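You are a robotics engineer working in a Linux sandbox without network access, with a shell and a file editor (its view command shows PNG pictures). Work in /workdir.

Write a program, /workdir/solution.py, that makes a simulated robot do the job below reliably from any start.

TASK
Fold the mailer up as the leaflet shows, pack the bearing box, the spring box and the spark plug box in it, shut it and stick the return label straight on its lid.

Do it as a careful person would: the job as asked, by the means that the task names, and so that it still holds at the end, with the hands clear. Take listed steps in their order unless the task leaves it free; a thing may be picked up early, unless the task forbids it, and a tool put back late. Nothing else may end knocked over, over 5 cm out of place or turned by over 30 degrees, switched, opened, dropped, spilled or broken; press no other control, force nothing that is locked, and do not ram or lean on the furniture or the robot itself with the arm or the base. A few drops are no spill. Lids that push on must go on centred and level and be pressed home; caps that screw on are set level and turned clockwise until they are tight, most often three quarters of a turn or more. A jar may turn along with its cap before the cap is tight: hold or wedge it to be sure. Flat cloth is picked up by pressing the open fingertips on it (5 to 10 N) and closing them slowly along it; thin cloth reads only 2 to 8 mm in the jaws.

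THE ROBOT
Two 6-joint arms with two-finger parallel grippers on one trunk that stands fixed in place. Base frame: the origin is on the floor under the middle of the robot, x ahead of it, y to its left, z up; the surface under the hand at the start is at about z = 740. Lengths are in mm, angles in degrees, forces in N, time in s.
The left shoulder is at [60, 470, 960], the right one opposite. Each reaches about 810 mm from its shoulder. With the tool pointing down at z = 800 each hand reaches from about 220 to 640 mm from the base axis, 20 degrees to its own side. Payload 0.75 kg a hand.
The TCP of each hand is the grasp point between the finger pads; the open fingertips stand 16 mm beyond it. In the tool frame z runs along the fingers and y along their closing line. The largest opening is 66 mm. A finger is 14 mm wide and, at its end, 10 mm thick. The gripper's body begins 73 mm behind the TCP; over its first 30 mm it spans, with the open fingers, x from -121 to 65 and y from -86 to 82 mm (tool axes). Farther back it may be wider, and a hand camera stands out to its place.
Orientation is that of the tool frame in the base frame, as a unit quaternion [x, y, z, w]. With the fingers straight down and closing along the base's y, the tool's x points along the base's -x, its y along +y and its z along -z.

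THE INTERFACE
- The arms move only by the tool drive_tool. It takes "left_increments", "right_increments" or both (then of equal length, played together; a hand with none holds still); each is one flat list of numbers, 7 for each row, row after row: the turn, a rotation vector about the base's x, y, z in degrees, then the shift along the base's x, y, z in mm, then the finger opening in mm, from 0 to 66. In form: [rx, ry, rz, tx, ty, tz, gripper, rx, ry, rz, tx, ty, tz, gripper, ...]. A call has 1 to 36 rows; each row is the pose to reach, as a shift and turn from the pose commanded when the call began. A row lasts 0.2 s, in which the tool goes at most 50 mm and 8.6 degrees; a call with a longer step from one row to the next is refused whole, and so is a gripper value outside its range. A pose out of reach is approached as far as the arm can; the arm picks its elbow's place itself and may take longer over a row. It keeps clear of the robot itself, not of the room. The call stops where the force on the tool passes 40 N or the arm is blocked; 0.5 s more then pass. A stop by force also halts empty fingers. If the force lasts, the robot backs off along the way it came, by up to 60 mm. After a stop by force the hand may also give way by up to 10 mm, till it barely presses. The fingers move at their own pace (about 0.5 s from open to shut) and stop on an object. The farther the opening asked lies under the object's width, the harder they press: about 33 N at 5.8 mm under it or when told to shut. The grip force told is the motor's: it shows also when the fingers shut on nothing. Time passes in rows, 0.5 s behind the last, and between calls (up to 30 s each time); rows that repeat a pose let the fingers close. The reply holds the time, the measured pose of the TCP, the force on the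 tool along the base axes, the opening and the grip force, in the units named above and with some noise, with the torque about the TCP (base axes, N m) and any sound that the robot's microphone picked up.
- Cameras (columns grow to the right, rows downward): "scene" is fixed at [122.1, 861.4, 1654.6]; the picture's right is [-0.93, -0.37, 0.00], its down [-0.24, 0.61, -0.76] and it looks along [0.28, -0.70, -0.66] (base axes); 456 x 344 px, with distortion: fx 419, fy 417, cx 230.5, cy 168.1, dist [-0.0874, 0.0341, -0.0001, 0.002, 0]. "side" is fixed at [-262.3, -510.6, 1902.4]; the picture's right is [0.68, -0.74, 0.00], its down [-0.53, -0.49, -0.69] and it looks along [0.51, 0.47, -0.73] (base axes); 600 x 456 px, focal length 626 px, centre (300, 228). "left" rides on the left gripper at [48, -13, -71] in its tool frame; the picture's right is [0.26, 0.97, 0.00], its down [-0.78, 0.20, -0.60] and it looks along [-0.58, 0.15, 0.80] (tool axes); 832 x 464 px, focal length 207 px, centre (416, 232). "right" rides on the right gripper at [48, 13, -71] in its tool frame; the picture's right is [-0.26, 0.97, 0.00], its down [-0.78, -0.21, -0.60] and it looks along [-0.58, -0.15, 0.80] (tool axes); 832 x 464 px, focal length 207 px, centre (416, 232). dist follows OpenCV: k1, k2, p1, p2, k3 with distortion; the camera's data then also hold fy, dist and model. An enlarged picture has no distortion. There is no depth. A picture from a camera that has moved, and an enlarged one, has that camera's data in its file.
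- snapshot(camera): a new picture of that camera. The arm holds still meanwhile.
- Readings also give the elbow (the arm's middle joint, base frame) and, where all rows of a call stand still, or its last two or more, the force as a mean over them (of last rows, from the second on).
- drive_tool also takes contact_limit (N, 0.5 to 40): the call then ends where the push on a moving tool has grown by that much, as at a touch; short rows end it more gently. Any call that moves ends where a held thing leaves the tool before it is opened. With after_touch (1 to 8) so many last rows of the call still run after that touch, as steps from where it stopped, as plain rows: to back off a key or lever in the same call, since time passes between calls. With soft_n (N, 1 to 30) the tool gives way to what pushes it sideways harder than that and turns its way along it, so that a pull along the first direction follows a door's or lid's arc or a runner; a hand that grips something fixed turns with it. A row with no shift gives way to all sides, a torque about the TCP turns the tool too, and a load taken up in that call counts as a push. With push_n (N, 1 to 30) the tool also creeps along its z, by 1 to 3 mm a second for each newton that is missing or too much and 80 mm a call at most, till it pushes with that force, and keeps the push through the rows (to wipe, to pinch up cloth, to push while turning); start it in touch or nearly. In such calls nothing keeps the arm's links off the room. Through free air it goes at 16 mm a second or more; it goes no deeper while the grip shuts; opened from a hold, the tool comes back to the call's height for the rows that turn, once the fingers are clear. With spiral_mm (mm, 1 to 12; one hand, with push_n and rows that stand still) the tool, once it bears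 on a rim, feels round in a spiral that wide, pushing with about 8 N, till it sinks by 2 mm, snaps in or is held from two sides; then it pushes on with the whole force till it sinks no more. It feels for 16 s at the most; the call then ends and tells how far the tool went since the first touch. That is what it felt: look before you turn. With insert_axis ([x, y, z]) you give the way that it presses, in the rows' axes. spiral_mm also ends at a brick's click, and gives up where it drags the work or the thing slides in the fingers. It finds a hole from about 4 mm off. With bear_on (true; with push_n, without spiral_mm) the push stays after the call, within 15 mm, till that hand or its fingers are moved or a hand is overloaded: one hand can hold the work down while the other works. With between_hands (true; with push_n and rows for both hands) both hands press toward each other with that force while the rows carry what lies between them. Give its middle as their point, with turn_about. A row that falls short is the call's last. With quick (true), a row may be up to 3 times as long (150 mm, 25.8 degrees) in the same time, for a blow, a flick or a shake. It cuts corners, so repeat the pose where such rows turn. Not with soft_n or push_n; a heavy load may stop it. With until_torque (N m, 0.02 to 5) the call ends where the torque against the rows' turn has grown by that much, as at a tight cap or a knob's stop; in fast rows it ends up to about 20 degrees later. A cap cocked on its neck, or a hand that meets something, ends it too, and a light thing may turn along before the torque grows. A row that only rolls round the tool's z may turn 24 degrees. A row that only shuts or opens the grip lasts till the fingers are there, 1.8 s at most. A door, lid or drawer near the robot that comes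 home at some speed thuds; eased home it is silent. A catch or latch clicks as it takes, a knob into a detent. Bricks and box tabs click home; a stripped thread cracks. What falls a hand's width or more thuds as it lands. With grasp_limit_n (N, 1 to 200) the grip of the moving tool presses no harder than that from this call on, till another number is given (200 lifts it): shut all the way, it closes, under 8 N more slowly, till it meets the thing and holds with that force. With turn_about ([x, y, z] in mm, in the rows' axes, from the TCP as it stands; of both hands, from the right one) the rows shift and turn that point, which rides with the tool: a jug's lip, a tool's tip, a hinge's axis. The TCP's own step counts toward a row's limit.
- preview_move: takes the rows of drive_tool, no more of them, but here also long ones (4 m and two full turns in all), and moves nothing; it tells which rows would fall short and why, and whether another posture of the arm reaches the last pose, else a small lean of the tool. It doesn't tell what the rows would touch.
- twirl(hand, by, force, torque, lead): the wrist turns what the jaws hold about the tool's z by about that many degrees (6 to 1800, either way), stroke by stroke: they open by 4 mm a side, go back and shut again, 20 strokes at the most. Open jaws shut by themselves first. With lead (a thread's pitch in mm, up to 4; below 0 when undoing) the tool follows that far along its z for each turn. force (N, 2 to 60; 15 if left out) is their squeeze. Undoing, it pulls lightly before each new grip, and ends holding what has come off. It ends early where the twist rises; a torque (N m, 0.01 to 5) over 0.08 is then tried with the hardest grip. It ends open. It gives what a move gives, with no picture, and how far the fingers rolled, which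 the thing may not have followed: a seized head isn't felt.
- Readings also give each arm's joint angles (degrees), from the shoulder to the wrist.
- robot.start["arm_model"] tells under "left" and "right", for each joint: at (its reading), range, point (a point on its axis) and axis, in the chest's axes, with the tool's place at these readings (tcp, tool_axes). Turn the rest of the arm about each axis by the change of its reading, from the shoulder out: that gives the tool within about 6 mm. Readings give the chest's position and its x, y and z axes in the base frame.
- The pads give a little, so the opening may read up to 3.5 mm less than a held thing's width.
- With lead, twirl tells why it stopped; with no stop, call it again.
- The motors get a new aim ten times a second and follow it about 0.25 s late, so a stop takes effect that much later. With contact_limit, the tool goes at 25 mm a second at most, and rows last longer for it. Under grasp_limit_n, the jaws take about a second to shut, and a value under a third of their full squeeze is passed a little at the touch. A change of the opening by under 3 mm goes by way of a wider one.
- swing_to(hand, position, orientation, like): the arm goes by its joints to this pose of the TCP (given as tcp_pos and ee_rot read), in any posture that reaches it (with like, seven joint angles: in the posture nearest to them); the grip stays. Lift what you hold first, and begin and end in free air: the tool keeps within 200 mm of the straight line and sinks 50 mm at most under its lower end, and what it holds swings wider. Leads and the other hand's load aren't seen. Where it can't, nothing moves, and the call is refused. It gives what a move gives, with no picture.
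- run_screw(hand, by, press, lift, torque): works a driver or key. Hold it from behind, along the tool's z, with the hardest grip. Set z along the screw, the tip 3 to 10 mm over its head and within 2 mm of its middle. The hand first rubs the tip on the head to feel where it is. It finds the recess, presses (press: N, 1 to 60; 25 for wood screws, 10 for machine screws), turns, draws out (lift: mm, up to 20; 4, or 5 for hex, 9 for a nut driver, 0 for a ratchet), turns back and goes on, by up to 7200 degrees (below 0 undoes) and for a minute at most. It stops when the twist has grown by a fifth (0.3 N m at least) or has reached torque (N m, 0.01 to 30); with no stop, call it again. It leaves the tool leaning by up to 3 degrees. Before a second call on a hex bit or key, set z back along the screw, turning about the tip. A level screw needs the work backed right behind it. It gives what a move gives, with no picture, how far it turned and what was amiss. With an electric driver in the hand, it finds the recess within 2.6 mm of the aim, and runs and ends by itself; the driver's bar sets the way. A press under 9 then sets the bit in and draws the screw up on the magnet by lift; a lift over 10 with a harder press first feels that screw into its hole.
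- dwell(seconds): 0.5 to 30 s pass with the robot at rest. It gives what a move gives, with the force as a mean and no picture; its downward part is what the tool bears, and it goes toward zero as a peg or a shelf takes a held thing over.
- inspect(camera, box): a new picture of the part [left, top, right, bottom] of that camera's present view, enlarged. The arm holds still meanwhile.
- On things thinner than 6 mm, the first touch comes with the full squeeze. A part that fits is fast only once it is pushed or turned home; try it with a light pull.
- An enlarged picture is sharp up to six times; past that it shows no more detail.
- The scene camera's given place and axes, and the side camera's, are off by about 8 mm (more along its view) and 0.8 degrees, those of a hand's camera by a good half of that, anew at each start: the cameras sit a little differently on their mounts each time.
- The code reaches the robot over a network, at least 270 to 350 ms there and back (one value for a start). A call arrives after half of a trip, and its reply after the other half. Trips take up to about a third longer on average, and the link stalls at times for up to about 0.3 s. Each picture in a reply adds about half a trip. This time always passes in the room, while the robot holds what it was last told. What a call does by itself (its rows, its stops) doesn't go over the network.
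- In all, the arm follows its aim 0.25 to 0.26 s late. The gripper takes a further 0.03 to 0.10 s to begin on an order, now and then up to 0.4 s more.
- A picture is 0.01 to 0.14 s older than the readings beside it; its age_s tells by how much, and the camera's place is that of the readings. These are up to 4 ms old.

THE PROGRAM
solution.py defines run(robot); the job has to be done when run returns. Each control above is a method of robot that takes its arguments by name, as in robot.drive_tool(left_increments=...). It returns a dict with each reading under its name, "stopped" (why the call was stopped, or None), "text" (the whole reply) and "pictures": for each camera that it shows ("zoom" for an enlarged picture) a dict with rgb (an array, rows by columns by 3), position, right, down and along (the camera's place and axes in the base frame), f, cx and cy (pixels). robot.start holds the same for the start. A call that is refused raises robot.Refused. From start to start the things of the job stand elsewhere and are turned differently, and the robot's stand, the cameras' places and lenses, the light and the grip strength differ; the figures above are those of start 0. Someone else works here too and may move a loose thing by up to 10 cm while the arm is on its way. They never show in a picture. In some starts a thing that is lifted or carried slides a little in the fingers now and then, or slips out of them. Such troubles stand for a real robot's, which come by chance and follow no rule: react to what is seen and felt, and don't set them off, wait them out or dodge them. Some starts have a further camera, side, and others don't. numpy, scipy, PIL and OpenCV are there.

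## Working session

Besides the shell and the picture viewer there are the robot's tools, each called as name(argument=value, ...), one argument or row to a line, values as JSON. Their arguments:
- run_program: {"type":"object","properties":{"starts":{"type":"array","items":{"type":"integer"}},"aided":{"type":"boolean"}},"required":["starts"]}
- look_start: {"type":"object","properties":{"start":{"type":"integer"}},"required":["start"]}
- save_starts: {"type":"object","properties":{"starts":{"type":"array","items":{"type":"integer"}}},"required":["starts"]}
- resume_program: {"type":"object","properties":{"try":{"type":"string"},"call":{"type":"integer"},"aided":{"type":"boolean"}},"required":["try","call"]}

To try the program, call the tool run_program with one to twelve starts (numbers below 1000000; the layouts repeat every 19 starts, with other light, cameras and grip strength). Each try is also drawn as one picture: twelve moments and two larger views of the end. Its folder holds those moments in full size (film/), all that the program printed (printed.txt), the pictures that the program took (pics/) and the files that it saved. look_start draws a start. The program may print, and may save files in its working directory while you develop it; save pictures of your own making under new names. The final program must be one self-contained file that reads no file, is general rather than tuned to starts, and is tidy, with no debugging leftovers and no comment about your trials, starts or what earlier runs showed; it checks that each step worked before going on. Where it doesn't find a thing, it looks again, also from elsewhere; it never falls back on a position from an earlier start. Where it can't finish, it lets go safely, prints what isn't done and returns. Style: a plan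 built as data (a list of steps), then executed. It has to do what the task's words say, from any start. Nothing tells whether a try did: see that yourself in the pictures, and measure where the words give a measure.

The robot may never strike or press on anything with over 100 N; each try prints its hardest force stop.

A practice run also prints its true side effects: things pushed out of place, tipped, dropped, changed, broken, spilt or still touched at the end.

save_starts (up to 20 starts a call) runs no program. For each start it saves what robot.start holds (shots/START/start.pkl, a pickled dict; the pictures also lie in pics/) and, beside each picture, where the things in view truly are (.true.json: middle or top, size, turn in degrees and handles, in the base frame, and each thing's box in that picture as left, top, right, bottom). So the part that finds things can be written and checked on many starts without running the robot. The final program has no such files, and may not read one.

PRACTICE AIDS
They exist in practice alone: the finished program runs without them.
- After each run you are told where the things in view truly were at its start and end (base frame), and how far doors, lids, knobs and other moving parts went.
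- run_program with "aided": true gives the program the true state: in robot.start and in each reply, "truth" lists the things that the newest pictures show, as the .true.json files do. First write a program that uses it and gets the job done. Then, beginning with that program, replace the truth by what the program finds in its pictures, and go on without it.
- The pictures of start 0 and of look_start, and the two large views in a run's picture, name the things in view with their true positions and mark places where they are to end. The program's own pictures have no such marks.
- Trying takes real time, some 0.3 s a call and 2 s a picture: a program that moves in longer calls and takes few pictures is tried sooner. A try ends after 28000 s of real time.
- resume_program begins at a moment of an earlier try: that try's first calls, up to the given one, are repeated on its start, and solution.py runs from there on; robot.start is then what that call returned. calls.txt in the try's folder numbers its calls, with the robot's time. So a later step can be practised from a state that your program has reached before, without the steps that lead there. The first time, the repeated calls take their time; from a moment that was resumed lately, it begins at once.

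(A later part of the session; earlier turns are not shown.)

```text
truly, at the start (base frame, mm): mailer middle [350.0, 54.0, 741.0], turned -74.0 degrees; bearing box middle [527.0, 412.0, 749.0], turned 84.0 degrees; mailer inside top [354.0, 55.0, 743.0], turned -74.0 degrees; spring box middle [377.0, 371.0, 749.0], turned 9.0 degrees; spark plug box middle [436.0, 281.0, 751.0], turned -114.0 degrees; return label middle [469.0, -239.0, 815.0], turned -91.0 degrees; mailer front wall middle [266.0, 29.0, 741.0], turned to 0.0 degrees (shut 90.0, open 0.0); mailer right front ear middle [303.0, -91.0, 741.0], turned to -0.0 degrees (shut 90.0, open 0.0); mailer right outer wall middle [389.0, -76.0, 741.0], turned to -0.0 degrees (shut 90.0, open 0.0); mailer left inner wall middle [293.0, 250.0, 741.0], turned to 0.0 degrees (shut 90.0, open 0.0); mailer right wall top middle [398.0, -109.0, 741.0], turned to 0.0 degrees (shut 90.0, open 0.0); mailer left front ear middle [232.0, 149.0, 741.0], turned to -0.0 degrees (shut 90.0, open 0.0); mailer back wall middle [435.0, 79.0, 741.0], turned to -0.0 degrees (shut 90.0, open 0.0); mailer left wall top middle [302.0, 217.0, 741.0], turned to 0.0 degrees (shut 90.0, open 0.0); mailer left back ear middle [398.0, 198.0, 741.0], turned to 0.0 degrees (shut 90.0, open 0.0); mailer left outer wall middle [312.0, 183.0, 741.0], turned to -0.0 degrees (shut 90.0, open 0.0)
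truly, at the end (base frame, mm): mailer inside top [377.0, 82.0, 743.0], turned -92.0 degrees; return label middle [375.0, 59.0, 804.0], turned -95.0 degrees; mailer left wall top middle [377.0, 183.0, 804.0], turned to 91.4 degrees (shut 90.0, open 0.0); label feeder middle [512.0, -240.0, 777.0], turned -91.0 degrees; mailer left outer wall middle [377.0, 186.0, 773.0], turned to 89.6 degrees (shut 90.0, open 0.0); mailer left inner wall middle [377.0, 179.0, 773.0], turned to 87.9 degrees (shut 90.0, open 0.0); mailer lid middle [373.0, 82.0, 802.0], turned to 91.4 degrees (shut 90.0, open 0.0); mailer back wall middle [429.0, 80.0, 773.0], turned to 91.0 degrees (shut 90.0, open 0.0); mailer tuck flap middle [319.0, 85.0, 772.0], turned to 88.2 degrees (shut 90.0, open 0.0); mailer front wall middle [316.0, 85.0, 773.0], turned to 89.2 degrees (shut 90.0, open 0.0); mailer right wall top middle [369.0, -18.0, 804.0], turned to 91.8 degrees (shut 90.0, open 0.0); mailer right outer wall middle [369.0, -21.0, 773.0], turned to 89.6 degrees (shut 90.0, open 0.0); mailer leaflet middle [749.0, 119.0, 873.0], turned -98.0 degrees
truly, parts that move: mailer front wall turns from 90 (shut) to 0 (open) degrees: 0 at the start, 0 to 146.1 on the way, 89.2 at the end; mailer right front ear turns from 90 (shut) to 0 (open) degrees: -0 at the start, -22.5 to 152.3 on the way, 89.5 at the end; mailer right outer wall turns from 90 (shut) to 0 (open) degrees: -0 at the start, -0.2 to 90.5 on the way, 89.6 at the end; mailer left inner wall turns from 90 (shut) to 0 (open) degrees: 0 at the start, -0.1 to 99.8 on the way, 87.9 at the end; mailer right wall top turns from 90 (shut) to 0 (open) degrees: 0 at the start, -0.2 to 92.1 on the way, 91.8 at the end; mailer left front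 ear turns from 90 (shut) to 0 (open) degrees: -0 at the start, -9.1 to 152.3 on the way, 89.5 at the end; mailer back wall turns from 90 (shut) to 0 (open) degrees: -0 at the start, -0 to 148.8 on the way, 91 at the end; mailer left wall top turns from 90 (shut) to 0 (open) degrees: 0 at the start, -0.1 to 99.4 on the way, 91.4 at the end
TRACK 31 [122, 123] False [ 0.4 -0.1 -0.4] 
fold the right wing in: the mailer is not clearly seen
31 fold the right wing in tries 2
END front=91 back=91 lid=93 tuck=85 lo=90 li=90 lfe=90 lbe=90 lw=92 ro=90 ri=90 rfe=90 rbe=90 rw=96

start 46: the program ran to its end; ended at 1754 s after 558 calls; force stops 0; side effects: none; picture: runs/073_start46/film.png
truly, at the start (base frame, mm): mailer middle [330.0, 39.0, 741.0], turned -86.0 degrees; bearing box middle [405.0, 373.0, 749.0], turned -7.0 degrees; mailer inside top [334.0, 39.0, 743.0], turned -86.0 degrees; spring box middle [446.0, 529.0, 749.0], turned 155.0 degrees; spark plug box middle [294.0, 346.0, 751.0], turned 39.0 degrees; return label middle [451.0, -312.0, 815.0], turned -82.0 degrees; mailer front wall middle [243.0, 32.0, 741.0], turned to -0.0 degrees (shut 90.0, open 0.0); mailer right front ear middle [253.0, -92.0, 741.0], turned to -0.0 degrees (shut 90.0, open 0.0); mailer right outer wall middle [341.0, -96.0, 741.0], turned to -0.0 degrees (shut 90.0, open 0.0); mailer back wall middle [418.0, 46.0, 741.0], turned to -0.0 degrees (shut 90.0, open 0.0); mailer right wall top middle [343.0, -130.0, 741.0], turned to 0.0 degrees (shut 90.0, open 0.0); mailer right back ear middle [426.0, -79.0, 741.0], turned to 0.0 degrees (shut 90.0, open 0.0); mailer left front ear middle [234.0, 157.0, 741.0], turned to -0.0 degrees (shut 90.0, open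 0.0); mailer left outer wall middle [320.0, 174.0, 741.0], turned to -0.0 degrees (shut 90.0, open 0.0); mailer right inner wall middle [346.0, -165.0, 741.0], turned to 0.0 degrees (shut 90.0, open 0.0); mailer left back ear middle [407.0, 170.0, 741.0], turned to 0.0 degrees (shut 90.0, open 0.0)
truly, at the end (base frame, mm): mailer middle [424.0, 17.0, 741.0], turned -82.0 degrees; bearing box middle [423.0, 62.0, 752.0], turned -175.0 degrees; mailer inside top [428.0, 18.0, 743.0], turned -82.0 degrees; spring box middle [429.0, -33.0, 752.0], turned -172.0 degrees; spark plug box middle [428.0, 8.0, 754.0], turned 7.0 degrees; return label middle [451.0, -312.0, 815.0], turned -82.0 degrees; label feeder middle [493.0, -306.0, 777.0], turned -82.0 degrees; mailer left lid wing middle [408.0, 107.0, 816.0], turned to 92.5 degrees (shut 90.0, open 0.0); mailer left wall top middle [410.0, 116.0, 805.0], turned to 85.0 degrees (shut 90.0, open 0.0); mailer right lid wing middle [432.0, -72.0, 817.0], turned to 96.3 degrees (shut 90.0, open 0.0); mailer right wall top middle [437.0, -82.0, 805.0], turned to 89.7 degrees (shut 90.0, open 0.0); mailer left outer wall middle [410.0, 120.0, 773.0], turned to 89.6 degrees (shut 90.0, open 0.0); mailer right outer wall middle [438.0, -86.0, 773.0], turned to 89.6 degrees (shut 90.0, open 0.0); mailer tuck flap middle [361.0, 9.0, 863.0], turned to 41.8 degrees (shut 90.0, open 0.0); mailer lid middle [433.0, 18.0, 835.0], turned to 54.5 degrees (shut 90.0, open 0.0); mailer back wall middle [479.0, 24.0, 773.0], turned to 91.2 degrees (shut 90.0, open 0.0)
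truly, parts that move: mailer front wall turns from 90 (shut) to 0 (open) degrees: -0 at the start, -0 to 146.9 on the way, 91.2 at the end; mailer right front ear turns from 90 (shut) to 0 (open) degrees: -0 at the start, -24.6 to 152.6 on the way, 89.5 at the end; mailer right outer wall turns from 90 (shut) to 0 (open) degrees: -0 at the start, -0 to 90.4 on the way, 89.6 at the end; mailer back wall turns from 90 (shut) to 0 (open) degrees: -0 at the start, -0 to 142.7 on the way, 91.2 at the end; mailer right wall top turns from 90 (shut) to 0 (open) degrees: 0 at the start, -0.3 to 98.7 on the way, 89.7 at the end; mailer right back ear turns from 90 (shut) to 0 (open) degrees: 0 at the start, -13.8 to 148.6 on the way, 89.5 at the end; mailer left front ear turns from 90 (shut) to 0 (open) degrees: -0 at the start, -10.4 to 152.2 on the way, 89.5 at the end; mailer left outer wall turns from 90 (shut) to 0 (open) degrees: -0 at the start, -0 to 90.5 on the way, 89.6 at the end
FAILED 34 shut the lid it does not stay | front=91 back=92 lid=54 tuck=42 lo=90 li=90 lfe=90 lbe=90 lw=95 ro=90 ri=90 rfe=90 rbe=90 rw=96

start 47: the program ran to its end; ended at 1799 s after 582 calls; force stops 0; side effects: none; picture: runs/073_start47/film.png
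truly, at the start (base frame, mm): mailer middle [279.0, 47.0, 741.0], turned -91.0 degrees; bearing box middle [337.0, 500.0, 749.0], turned 116.0 degrees; mailer inside top [283.0, 47.0, 743.0], turned -91.0 degrees; spring box middle [511.0, 237.0, 749.0], turned -91.0 degrees; spark plug box middle [479.0, 423.0, 751.0], turned 7.0 degrees; return label middle [451.0, -361.0, 815.0], turned -86.0 degrees; mailer back wall middle [367.0, 46.0, 741.0], turned to -0.0 degrees (shut 90.0, open 0.0); mailer right outer wall middle [277.0, -88.0, 741.0], turned to -0.0 degrees (shut 90.0, open 0.0); mailer front wall middle [192.0, 48.0, 741.0], turned to -0.0 degrees (shut 90.0, open 0.0); mailer right back ear middle [364.0, -79.0, 741.0], turned to 0.0 degrees (shut 90.0, open 0.0); mailer right front ear middle [191.0, -77.0, 741.0], turned to -0.0 degrees (shut 90.0, open 0.0); mailer right wall top middle [277.0, -123.0, 741.0], turned to 0.0 degrees (shut 90.0, open 0.0); mailer right inner wall middle [276.0, -157.0, 741.0], turned to 0.0 degrees (shut 90.0, open 0.0); mailer lid middle [454.0, 44.0, 741.0], turned to -0.0 degrees (shut 90.0, open 0.0); mailer left outer wall middle [281.0, 182.0, 741.0], turned to -0.0 degrees (shut 90.0, open 0.0); mailer right lid wing middle [452.0, -71.0, 741.0], turned to 0.0 degrees (shut 90.0, open 0.0)
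truly, at the end (base frame, mm): return label middle [364.0, -5.0, 804.0], turned -93.0 degrees; label feeder middle [494.0, -358.0, 777.0], turned -86.0 degrees; mailer left wall top middle [364.0, 116.0, 804.0], turned to 91.0 degrees (shut 90.0, open 0.0); mailer left outer wall middle [364.0, 119.0, 773.0], turned to 89.6 degrees (shut 90.0, open 0.0); mailer right wall top middle [362.0, -84.0, 804.0], turned to 90.8 degrees (shut 90.0, open 0.0); mailer left inner wall middle [364.0, 112.0, 773.0], turned to 88.3 degrees (shut 90.0, open 0.0); mailer right outer wall middle [362.0, -88.0, 773.0], turned to 89.6 degrees (shut 90.0, open 0.0); mailer right inner wall middle [362.0, -81.0, 773.0], turned to 88.6 degrees (shut 90.0, open 0.0); mailer right lid wing middle [363.0, -73.0, 779.0], turned to 97.8 degrees (shut 90.0, open 0.0); mailer lid middle [364.0, 16.0, 802.0], turned to 91.3 degrees (shut 90.0, open 0.0); mailer back wall middle [419.0, 15.0, 773.0], turned to 91.1 degrees (shut 90.0, open 0.0)
truly, parts that move: mailer back wall turns from 90 (shut) to 0 (open) degrees: -0 at the start, -0 to 147.1 on the way, 91.1 at the end; mailer right outer wall turns from 90 (shut) to 0 (open) degrees: -0 at the start, -0 to 90.5 on the way, 89.6 at the end; mailer front wall turns from 90 (shut) to 0 (open) degrees: -0 at the start, -0 to 148.3 on the way, 89.1 at the end; mailer right back ear turns from 90 (shut) to 0 (open) degrees: 0 at the start, -26.1 to 150.8 on the way, 89.5 at the end; mailer right front ear turns from 90 (shut) to 0 (open) degrees: -0 at the start, -27.8 to 152.3 on the way, 89.5 at the end; mailer right wall top turns from 90 (shut) to 0 (open) degrees: 0 at the start, -0.3 to 99.6 on the way, 90.8 at the end; mailer right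 inner wall turns from 90 (shut) to 0 (open) degrees: 0 at the start, 0 to 99.7 on the way, 88.6 at the end; mailer lid turns from 90 (shut) to 0 (open) degrees: -0 at the start, -4.3 to 91.3 on the way, 91.3 at the end
END front=88 back=91 lid=93 tuck=84 lo=90 li=90 lfe=90 lbe=90 lw=92 ro=90 ri=90 rfe=90 rbe=90 rw=97

start 50: the program ran to its end; ended at 1909 s after 613 calls; force stops 0; side effects: none; picture: runs/073_start50/film.png
truly, at the start (base frame, mm): mailer middle [317.0, 3.0, 741.0], turned -93.0 degrees; bearing box middle [303.0, 391.0, 749.0], turned -157.0 degrees; mailer inside top [321.0, 3.0, 743.0], turned -93.0 degrees; spring box middle [586.0, 172.0, 749.0], turned 45.0 degrees; spark plug box middle [491.0, 305.0, 751.0], turned 15.0 degrees; return label middle [517.0, -401.0, 815.0], turned -120.0 degrees; mailer right outer wall middle [312.0, -132.0, 741.0], turned to -0.0 degrees (shut 90.0, open 0.0); mailer right wall top middle [310.0, -167.0, 741.0], turned to 0.0 degrees (shut 90.0, open 0.0); mailer right back ear middle [399.0, -126.0, 741.0], turned to 0.0 degrees (shut 90.0, open 0.0); mailer right inner wall middle [308.0, -201.0, 741.0], turned to 0.0 degrees (shut 90.0, open 0.0); mailer right front ear middle [225.0, -118.0, 741.0], turned to -0.0 degrees (shut 90.0, open 0.0); mailer back wall middle [406.0, -1.0, 741.0], turned to -0.0 degrees (shut 90.0, open 0.0); mailer front wall middle [230.0, 7.0, 741.0], turned to -0.0 degrees (shut 90.0, open 0.0); mailer left inner wall middle [327.0, 207.0, 741.0], turned to 0.0 degrees (shut 90.0, open 0.0); mailer right lid wing middle [487.0, -120.0, 741.0], turned to 0.0 degrees (shut 90.0, open 0.0); mailer left wall top middle [325.0, 172.0, 741.0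], turned to 0.0 degrees (shut 90.0, open 0.0)
truly, at the end (base frame, mm): mailer inside top [366.0, 12.0, 743.0], turned -92.0 degrees; return label middle [363.0, -9.0, 804.0], turned -95.0 degrees; label feeder middle [554.0, -422.0, 777.0], turned -120.0 degrees; mailer left wall top middle [365.0, 113.0, 804.0], turned to 91.0 degrees (shut 90.0, open 0.0); mailer right wall top middle [359.0, -88.0, 804.0], turned to 91.1 degrees (shut 90.0, open 0.0); mailer left outer wall middle [365.0, 116.0, 773.0], turned to 89.6 degrees (shut 90.0, open 0.0); mailer left inner wall middle [365.0, 109.0, 773.0], turned to 88.4 degrees (shut 90.0, open 0.0); mailer right outer wall middle [359.0, -91.0, 773.0], turned to 89.6 degrees (shut 90.0, open 0.0); mailer right lid wing middle [360.0, -78.0, 779.0], turned to 94.5 degrees (shut 90.0, open 0.0); mailer right inner wall middle [359.0, -84.0, 773.0], turned to 88.3 degrees (shut 90.0, open 0.0); mailer lid middle [362.0, 13.0, 802.0], turned to 91.2 degrees (shut 90.0, open 0.0); mailer back wall middle [418.0, 11.0, 773.0], turned to 91.2 degrees (shut 90.0, open 0.0)
truly, parts that move: mailer right outer wall turns from 90 (shut) to 0 (open) degrees: -0 at the start, -0 to 90.4 on the way, 89.6 at the end; mailer right wall top turns from 90 (shut) to 0 (open) degrees: 0 at the start, -0.3 to 99.7 on the way, 91.1 at the end; mailer right back ear turns from 90 (shut) to 0 (open) degrees: 0 at the start, -17.7 to 150.5 on the way, 89.5 at the end; mailer right inner wall turns from 90 (shut) to 0 (open) degrees: 0 at the start, 0 to 100.1 on the way, 88.3 at the end; mailer right front ear turns from 90 (shut) to 0 (open) degrees: -0 at the start, -27.8 to 152.5 on the way, 89.6 at the end; mailer back wall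 turns from 90 (shut) to 0 (open) degrees: -0 at the start, -0 to 150 on the way, 91.2 at the end; mailer front wall turns from 90 (shut) to 0 (open) degrees: -0 at the start, -0 to 148 on the way, 89.1 at the end; mailer left inner wall turns from 90 (shut) to 0 (open) degrees: 0 at the start, 0 to 100 on the way, 88.4 at the end
END front=89 back=91 lid=93 tuck=86 lo=90 li=90 lfe=90 lbe=90 lw=93 ro=90 ri=90 rfe=90 rbe=90 rw=92

start 52: the program ran to its end; ended at 2014 s after 645 calls; force stops 0; side effects: none; picture: runs/073_start52/film.png
truly, at the start (base frame, mm): mailer middle [368.0, 41.0, 741.0], turned -100.0 degrees; bearing box middle [742.0, 274.0, 749.0], turned -8.0 degrees; mailer inside top [372.0, 41.0, 743.0], turned -100.0 degrees; spring box middle [505.0, 355.0, 749.0], turned -138.0 degrees; spark plug box middle [387.0, 375.0, 751.0], turned 79.0 degrees; return label middle [590.0, -357.0, 815.0], turned -81.0 degrees; mailer right outer wall middle [344.0, -91.0, 741.0], turned to -0.0 degrees (shut 90.0, open 0.0); mailer right wall top middle [338.0, -126.0, 741.0], turned to 0.0 degrees (shut 90.0, open 0.0); mailer right front ear middle [261.0, -66.0, 741.0], turned to -0.0 degrees (shut 90.0, open 0.0); mailer right back ear middle [431.0, -97.0, 741.0], turned to 0.0 degrees (shut 90.0, open 0.0); mailer right inner wall middle [332.0, -160.0, 741.0], turned to 0.0 degrees (shut 90.0, open 0.0); mailer front wall middle [282.0, 57.0, 741.0], turned to -0.0 degrees (shut 90.0, open 0.0); mailer back wall middle [455.0, 26.0, 741.0], turned to -0.0 degrees (shut 90.0, open 0.0); mailer left inner wall middle [405.0, 242.0, 741.0], turned to 0.0 degrees (shut 90.0, open 0.0); mailer right lid wing middle [520.0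, -103.0, 741.0], turned to 0.0 degrees (shut 90.0, open 0.0); mailer left wall top middle [399.0, 208.0, 741.0], turned to 0.0 degrees (shut 90.0, open 0.0)
truly, at the end (base frame, mm): return label middle [364.0, 9.0, 804.0], turned -94.0 degrees; mailer left wall top middle [365.0, 129.0, 805.0], turned to 89.7 degrees (shut 90.0, open 0.0); label feeder middle [632.0, -350.0, 777.0], turned -81.0 degrees; mailer left outer wall middle [365.0, 132.0, 773.0], turned to 89.6 degrees (shut 90.0, open 0.0); mailer left inner wall middle [365.0, 125.0, 774.0], turned to 89.7 degrees (shut 90.0, open 0.0); mailer right wall top middle [358.0, -72.0, 804.0], turned to 90.5 degrees (shut 90.0, open 0.0); mailer right outer wall middle [358.0, -75.0, 773.0], turned to 89.6 degrees (shut 90.0, open 0.0); mailer right inner wall middle [358.0, -68.0, 773.0], turned to 88.9 degrees (shut 90.0, open 0.0); mailer right lid wing middle [361.0, -60.0, 779.0], turned to 99.6 degrees (shut 90.0, open 0.0); mailer lid middle [363.0, 28.0, 802.0], turned to 92.5 degrees (shut 90.0, open 0.0); mailer back wall middle [418.0, 26.0, 773.0], turned to 90.0 degrees (shut 90.0, open 0.0)
truly, parts that move: mailer right outer wall turns from 90 (shut) to 0 (open) degrees: -0 at the start, -0 to 90.5 on the way, 89.6 at the end; mailer right wall top turns from 90 (shut) to 0 (open) degrees: 0 at the start, -0.3 to 97.9 on the way, 90.5 at the end; mailer right front ear turns from 90 (shut) to 0 (open) degrees: -0 at the start, -27.8 to 152.3 on the way, 89.5 at the end; mailer right back ear turns from 90 (shut) to 0 (open) degrees: 0 at the start, -22.1 to 154.8 on the way, 89.5 at the end; mailer right inner wall turns from 90 (shut) to 0 (open) degrees: 0 at the start, 0 to 99.8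 on the way, 88.9 at the end; mailer front wall turns from 90 (shut) to 0 (open) degrees: -0 at the start, -0 to 148.2 on the way, 90.2 at the end; mailer back wall turns from 90 (shut) to 0 (open) degrees: -0 at the start, -0.1 to 145.7 on the way, 90 at the end; mailer left inner wall turns from 90 (shut) to 0 (open) degrees: 0 at the start, 0 to 99.7 on the way, 89.7 at the end
8 lift the front edge tries 2
pack the spark plug box: stopped in row 5 (left hand): the held thing left the tool; the commanded pose is now the measured one
30 pack the spark plug box tries 2
END front=91 back=90 lid=94 tuck=85 lo=90 li=90 lfe=90 lbe=90 lw=95 ro=90 ri=90 rfe=90 rbe=90 rw=98

start 53: the program ran to its end; ended at 1917 s after 617 calls; force stops 0; side effects: none; picture: runs/073_start53/film.png
truly, at the start (base frame, mm): mailer middle [443.0, -13.0, 741.0], turned 72.0 degrees; bearing box middle [290.0, 376.0, 749.0], turned 149.0 degrees; mailer inside top [439.0, -11.0, 743.0], turned 72.0 degrees; spring box middle [511.0, 294.0, 749.0], turned -65.0 degrees; spark plug box middle [377.0, 242.0, 751.0], turned 160.0 degrees; return label middle [596.0, -289.0, 815.0], turned -100.0 degrees; mailer left back ear middle [321.0, -104.0, 741.0], turned to 0.0 degrees (shut 90.0, open 0.0); mailer back wall middle [359.0, 15.0, 741.0], turned to -0.0 degrees (shut 90.0, open 0.0); mailer left outer wall middle [400.0, -141.0, 741.0], turned to -0.0 degrees (shut 90.0, open 0.0); mailer left lid wing middle [241.0, -67.0, 741.0], turned to 0.0 degrees (shut 90.0, open 0.0); mailer left wall top middle [389.0, -174.0, 741.0], turned to 0.0 degrees (shut 90.0, open 0.0); mailer lid middle [277.0, 42.0, 741.0], turned to -0.0 degrees (shut 90.0, open 0.0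); mailer right lid wing middle [313.0, 152.0, 741.0], turned to 0.0 degrees (shut 90.0, open 0.0); mailer left inner wall middle [379.0, -207.0, 741.0], turned to 0.0 degrees (shut 90.0, open 0.0); mailer right back ear middle [400.0, 133.0, 741.0], turned to 0.0 degrees (shut 90.0, open 0.0); mailer left front ear middle [486.0, -159.0, 741.0], turned to -0.0 degrees (shut 90.0, open 0.0)
truly, at the end (base frame, mm): return label middle [369.0, -3.0, 804.0], turned -94.0 degrees; mailer left wall top middle [371.0, 121.0, 805.0], turned to 88.0 degrees (shut 90.0, open 0.0); label feeder middle [638.0, -297.0, 777.0], turned -100.0 degrees; mailer left outer wall middle [371.0, 124.0, 773.0], turned to 89.6 degrees (shut 90.0, open 0.0); mailer left inner wall middle [371.0, 117.0, 774.0], turned to 91.3 degrees (shut 90.0, open 0.0); mailer right wall top middle [361.0, -79.0, 805.0], turned to 87.1 degrees (shut 90.0, open 0.0); mailer right outer wall middle [361.0, -83.0, 773.0], turned to 89.6 degrees (shut 90.0, open 0.0); mailer right inner wall middle [361.0, -76.0, 774.0], turned to 92.3 degrees (shut 90.0, open 0.0); mailer right lid wing middle [366.0, -68.0, 779.0], turned to 98.6 degrees (shut 90.0, open 0.0); mailer lid middle [370.0, 21.0, 802.0], turned to 94.3 degrees (shut 90.0, open 0.0); mailer back wall middle [424.0, 18.0, 773.0], turned to 88.1 degrees (shut 90.0, open 0.0)
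truly, parts that move: mailer left back ear turns from 90 (shut) to 0 (open) degrees: 0 at the start, -27.7 to 149.8 on the way, 89.5 at the end; mailer back wall turns from 90 (shut) to 0 (open) degrees: -0 at the start, -0 to 147.6 on the way, 88.1 at the end; mailer left outer wall turns from 90 (shut) to 0 (open) degrees: -0 at the start, -0 to 90.5 on the way, 89.6 at the end; mailer left lid wing turns from 90 (shut) to 0 (open) degrees: 0 at the start, 0 to 152.8 on the way, 91.2 at the end; mailer left wall top turns from 90 (shut) to 0 (open) degrees: 0 at the start, 0 to 99.6 on the way, 88 at the end; mailer lid turns from 90 (shut) to 0 (open) degrees: -0 at the start, -4.3 to 94.3 on the way, 94.3 at the end; mailer right lid wing turns from 90 (shut) to 0 (open) degrees: 0 at the start, -0.1 to 164.9 on the way, 98.6 at the end; mailer left inner wall turns from 90 (shut) to 0 (open) degrees: 0 at the start, 0 to 99.8 on the way, 91.3 at the end
move the spring box out of the way: stopped in row 5 (left hand): the held thing left the tool; the commanded pose is now the measured one
2 move the spring box out of the way tries 2
END front=92 back=89 lid=95 tuck=84 lo=90 li=90 lfe=90 lbe=90 lw=90 ro=90 ri=90 rfe=90 rbe=90 rw=96

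start 54: the program ran to its end; ended at 1952 s after 629 calls; force stops 0; side effects: none; picture: runs/073_start54/film.png
truly, at the start (base frame, mm): mailer middle [350.0, -137.0, 741.0], turned -94.0 degrees; bearing box middle [463.0, 213.0, 749.0], turned 100.0 degrees; mailer inside top [354.0, -137.0, 743.0], turned -94.0 degrees; spring box middle [658.0, 266.0, 749.0], turned 122.0 degrees; spark plug box middle [308.0, 340.0, 751.0], turned -133.0 degrees; return label middle [480.0, -356.0, 815.0], turned -91.0 degrees; mailer left inner wall middle [363.0, 67.0, 741.0], turned to 0.0 degrees (shut 90.0, open 0.0); mailer left wall top middle [361.0, 33.0, 741.0], turned to 0.0 degrees (shut 90.0, open 0.0); mailer left outer wall middle [358.0, -2.0, 741.0], turned to -0.0 degrees (shut 90.0, open 0.0); mailer left front ear middle [271.0, -6.0, 741.0], turned to -0.0 degrees (shut 90.0, open 0.0); mailer front wall middle [262.0, -131.0, 741.0], turned to 0.0 degrees (shut 90.0, open 0.0); mailer left back ear middle [444.0, -18.0, 741.0], turned to 0.0 degrees (shut 90.0, open 0.0); mailer back wall middle [438.0, -142.0, 741.0], turned to -0.0 degrees (shut 90.0, open 0.0); mailer right outer wall middle [341.0, -271.0, 741.0], turned to -0.0 degrees (shut 90.0, open 0.0); mailer right front ear middle [255.0, -256.0, 741.0], turned to -0.0 degrees (shut 90.0, open 0.0); mailer right back ear middle [428.0, -267.0, 741.0], turned to 0.0 degrees (shut 90.0, open 0.0)
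truly, at the end (base frame, mm): return label middle [378.0, -3.0, 804.0], turned -94.0 degrees; label feeder middle [523.0, -357.0, 777.0], turned -91.0 degrees; mailer left wall top middle [378.0, 120.0, 804.0], turned to 91.7 degrees (shut 90.0, open 0.0); mailer left outer wall middle [378.0, 123.0, 773.0], turned to 89.6 degrees (shut 90.0, open 0.0); mailer left lid wing middle [383.0, 110.0, 779.0], turned to 93.5 degrees (shut 90.0, open 0.0); mailer left inner wall middle [378.0, 116.0, 773.0], turned to 87.6 degrees (shut 90.0, open 0.0); mailer right wall top middle [370.0, -81.0, 804.0], turned to 90.6 degrees (shut 90.0, open 0.0); mailer right back ear middle [403.0, -82.0, 773.0], turned to 89.5 degrees (shut 90.0, open 0.0); mailer right outer wall middle [370.0, -84.0, 773.0], turned to 89.6 degrees (shut 90.0, open 0.0); mailer right lid wing middle [376.0, -69.0, 779.0], turned to 97.8 degrees (shut 90.0, open 0.0); mailer right inner wall middle [370.0, -77.0, 773.0], turned to 88.8 degrees (shut 90.0, open 0.0); mailer lid middle [379.0, 19.0, 802.0], turned to 95.6 degrees (shut 90.0, open 0.0); mailer back wall middle [432.0, 17.0, 773.0], turned to 86.8 degrees (shut 90.0, open 0.0)
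truly, parts that move: mailer left inner wall turns from 90 (shut) to 0 (open) degrees: 0 at the start, -0.5 to 99.7 on the way, 87.6 at the end; mailer left wall top turns from 90 (shut) to 0 (open) degrees: 0 at the start, -0.4 to 99.4 on the way, 91.7 at the end; mailer left outer wall turns from 90 (shut) to 0 (open) degrees: -0 at the start, -0 to 90.5 on the way, 89.6 at the end; mailer left front ear turns from 90 (shut) to 0 (open) degrees: -0 at the start, -25.3 to 152.3 on the way, 89.5 at the end; mailer front wall turns from 90 (shut) to 0 (open) degrees: 0 at the start, 0 to 147.1 on the way, 90.5 at the end; mailer left back ear turns from 90 (shut) to 0 (open) degrees: 0 at the start, -30.7 to 156.5 on the way, 89.5 at the end; mailer back wall turns from 90 (shut) to 0 (open) degrees: -0 at the start, -0 to 148.8 on the way, 86.8 at the end; mailer right outer wall turns from 90 (shut) to 0 (open) degrees: -0 at the start, -0 to 90.5 on the way, 89.6 at the end
END front=90 back=88 lid=96 tuck=81 lo=90 li=90 lfe=90 lbe=90 lw=92 ro=90 ri=90 rfe=90 rbe=90 rw=95

start 55: the program ran to its end; ended at 1748 s after 573 calls; force stops 0; side effects: none; picture: runs/073_start55/film.png
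truly, at the start (base frame, mm): mailer middle [353.0, 50.0, 741.0], turned -76.0 degrees; bearing box middle [294.0, 352.0, 749.0], turned 91.0 degrees; mailer inside top [356.0, 51.0, 743.0], turned -76.0 degrees; spring box middle [507.0, 366.0, 749.0], turned 135.0 degrees; spark plug box middle [387.0, 300.0, 751.0], turned -41.0 degrees; return label middle [576.0, -278.0, 815.0], turned -108.0 degrees; mailer left inner wall middle [303.0, 248.0, 741.0], turned to 0.0 degrees (shut 90.0, open 0.0); mailer left wall top middle [312.0, 215.0, 741.0], turned to 0.0 degrees (shut 90.0, open 0.0); mailer left outer wall middle [320.0, 181.0, 741.0], turned to -0.0 degrees (shut 90.0, open 0.0); mailer left back ear middle [407.0, 193.0, 741.0], turned to 0.0 degrees (shut 90.0, open 0.0); mailer right front ear middle [299.0, -92.0, 741.0], turned to -0.0 degrees (shut 90.0, open 0.0); mailer left lid wing middle [494.0, 204.0, 741.0], turned to 0.0 degrees (shut 90.0, open 0.0); mailer front wall middle [267.0, 29.0, 741.0], turned to 0.0 degrees (shut 90.0, open 0.0); mailer left front ear middle [238.0, 151.0, 741.0], turned to -0.0 degrees (shut 90.0, open 0.0); mailer right outer wall middle [385.0, -81.0, 741.0], turned to -0.0 degrees (shut 90.0, open 0.0); mailer right wall top middle [393.0, -114.0, 741.0], turned to 0.0 degrees (shut 90.0, open 0.0)
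truly, at the end (base frame, mm): mailer inside top [368.0, 21.0, 743.0], turned -92.0 degrees; return label middle [366.0, 0.0, 804.0], turned -94.0 degrees; mailer left wall top middle [367.0, 121.0, 805.0], turned to 87.3 degrees (shut 90.0, open 0.0); label feeder middle [617.0, -291.0, 777.0], turned -108.0 degrees; mailer left outer wall middle [368.0, 124.0, 773.0], turned to 89.6 degrees (shut 90.0, open 0.0); mailer left inner wall middle [367.0, 117.0, 774.0], turned to 92.0 degrees (shut 90.0, open 0.0); mailer right wall top middle [360.0, -79.0, 805.0], turned to 86.0 degrees (shut 90.0, open 0.0); mailer right back ear middle [393.0, -80.0, 773.0], turned to 89.5 degrees (shut 90.0, open 0.0); mailer right outer wall middle [360.0, -82.0, 773.0], turned to 89.6 degrees (shut 90.0, open 0.0); mailer right inner wall middle [360.0, -75.0, 774.0], turned to 93.3 degrees (shut 90.0, open 0.0); mailer right lid wing middle [366.0, -68.0, 779.0], turned to 98.2 degrees (shut 90.0, open 0.0); mailer lid middle [368.0, 21.0, 802.0], turned to 94.9 degrees (shut 90.0, open 0.0); mailer back wall middle [422.0, 19.0, 773.0], turned to 87.4 degrees (shut 90.0, open 0.0)
truly, parts that move: mailer left inner wall turns from 90 (shut) to 0 (open) degrees: 0 at the start, 0 to 99.1 on the way, 92 at the end; mailer left wall top turns from 90 (shut) to 0 (open) degrees: 0 at the start, -0.1 to 99.1 on the way, 87.3 at the end; mailer left outer wall turns from 90 (shut) to 0 (open) degrees: -0 at the start, -0 to 90.5 on the way, 89.6 at the end; mailer left back ear turns from 90 (shut) to 0 (open) degrees: 0 at the start, -19.3 to 149.7 on the way, 89.5 at the end; mailer right front ear turns from 90 (shut) to 0 (open) degrees: -0 at the start, -26.5 to 152.6 on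 the way, 89.5 at the end; mailer left lid wing turns from 90 (shut) to 0 (open) degrees: 0 at the start, 0 to 153.7 on the way, 91.7 at the end; mailer front wall turns from 90 (shut) to 0 (open) degrees: 0 at the start, 0 to 147.5 on the way, 90.5 at the end; mailer left front ear turns from 90 (shut) to 0 (open) degrees: -0 at the start, -26.5 to 152.3 on the way, 89.5 at the end
END front=89 back=88 lid=96 tuck=81 lo=90 li=90 lfe=90 lbe=90 lw=91 ro=90 ri=90 rfe=90 rbe=90 rw=96

start 56: the program ran to its end; ended at 1871 s after 609 calls; force stops 0; side effects: none; picture: runs/073_start56/film.png
truly, at the start (base frame, mm): mailer middle [284.0, -32.0, 741.0], turned -73.0 degrees; bearing box middle [305.0, 370.0, 749.0], turned -114.0 degrees; mailer inside top [287.0, -31.0, 743.0], turned -73.0 degrees; spring box middle [391.0, 259.0, 749.0], turned -121.0 degrees; spark plug box middle [496.0, 241.0, 751.0], turned 178.0 degrees; return label middle [314.0, -453.0, 815.0], turned -83.0 degrees; mailer left lid wing middle [417.0, 130.0, 741.0], turned to 0.0 degrees (shut 90.0, open 0.0); mailer left back ear middle [330.0, 113.0, 741.0], turned to 0.0 degrees (shut 90.0, open 0.0); mailer right outer wall middle [323.0, -161.0, 741.0], turned to -0.0 degrees (shut 90.0, open 0.0); mailer left inner wall middle [224.0, 163.0, 741.0], turned to 0.0 degrees (shut 90.0, open 0.0); mailer left wall top middle [234.0, 131.0, 741.0], turned to 0.0 degrees (shut 90.0, open 0.0); mailer right back ear middle [403.0, -126.0, 741.0], turned to 0.0 degrees (shut 90.0, open 0.0); mailer right wall top middle [333.0, -194.0, 741.0], turned to 0.0 degrees (shut 90.0, open 0.0); mailer left outer wall middle [244.0, 97.0, 741.0], turned to -0.0 degrees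 (shut 90.0, open 0.0); mailer back wall middle [368.0, -6.0, 741.0], turned to -0.0 degrees (shut 90.0, open 0.0); mailer right front ear middle [237.0, -177.0, 741.0], turned to -0.0 degrees (shut 90.0, open 0.0)
truly, at the end (base frame, mm): return label middle [366.0, -4.0, 804.0], turned -95.0 degrees; label feeder middle [357.0, -448.0, 777.0], turned -83.0 degrees; mailer left wall top middle [367.0, 118.0, 804.0], turned to 91.3 degrees (shut 90.0, open 0.0); mailer left outer wall middle [367.0, 122.0, 773.0], turned to 89.6 degrees (shut 90.0, open 0.0); mailer left inner wall middle [367.0, 115.0, 773.0], turned to 88.1 degrees (shut 90.0, open 0.0); mailer right wall top middle [357.0, -82.0, 804.0], turned to 92.1 degrees (shut 90.0, open 0.0); mailer right outer wall middle [357.0, -85.0, 773.0], turned to 89.6 degrees (shut 90.0, open 0.0); mailer right lid wing middle [358.0, -71.0, 779.0], turned to 95.8 degrees (shut 90.0, open 0.0); mailer right inner wall middle [357.0, -78.0, 773.0], turned to 87.2 degrees (shut 90.0, open 0.0); mailer lid middle [362.0, 18.0, 802.0], turned to 91.2 degrees (shut 90.0, open 0.0); mailer back wall middle [418.0, 16.0, 773.0], turned to 91.2 degrees (shut 90.0, open 0.0)
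truly, parts that move: mailer left lid wing turns from 90 (shut) to 0 (open) degrees: 0 at the start, 0 to 157 on the way, 93.8 at the end; mailer left back ear turns from 90 (shut) to 0 (open) degrees: 0 at the start, -37.8 to 154.2 on the way, 89.5 at the end; mailer right outer wall turns from 90 (shut) to 0 (open) degrees: -0 at the start, -0 to 90.5 on the way, 89.6 at the end; mailer left inner wall turns from 90 (shut) to 0 (open) degrees: 0 at the start, 0 to 99.8 on the way, 88.1 at the end; mailer left wall top turns from 90 (shut) to 0 (open) degrees: 0 at the start, -0.3 to 99.7 on the way, 91.3 at the end; mailer right back ear turns from 90 (shut) to 0 (open) degrees: 0 at the start, -37.8 to 154.4 on the way, 89.5 at the end; mailer right wall top turns from 90 (shut) to 0 (open) degrees: 0 at the start, -0.3 to 99.7 on the way, 92.1 at the end; mailer left outer wall turns from 90 (shut) to 0 (open) degrees: -0 at the start, -0 to 90.5 on the way, 89.6 at the end
END front=90 back=91 lid=93 tuck=84 lo=90 li=90 lfe=90 lbe=90 lw=93 ro=90 ri=90 rfe=90 rbe=90 rw=95
```

```bash
cd /workdir; ls; ls s w old; wc -l s/*.py
```

```text
old
pics
runs
s
shots
solution.py
start0
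w
old:
s_061
s_062
s_063
s_064
s_066
s_069
s_072
x_run.py
x_steps.py

s:
a_geo.py
b_bot.py
c_see.py
c_watch.py
d_fold.py
e_pack.py
f_label.py
g_job.py
x_dev.py
x_dry.py

w:
a.png
b.png
cal.pkl
cal.py
dry.py
e1.py
e71.py
e72.py
ed.py
env.sh
exp.py
f.txt
geo.py
kin.py
last.sh
lay.py
lib0.py
lib1.py
mk.py
mont.py
o1.txt
o2.txt
p.sh
see.py
steps_walls.py
t.py
t10.py
t11.py
t12.py
t2.py
t3.py
t4.py
t5.py
t6.py
t7.py
t8.py
t9.py
tr.py
vv.py
   326 s/a_geo.py
   192 s/b_bot.py
   354 s/c_see.py
   128 s/c_watch.py
   356 s/d_fold.py
   249 s/e_pack.py
   105 s/f_label.py
   143 s/g_job.py
   109 s/x_dev.py
   101 s/x_dry.py
  2063 total
```

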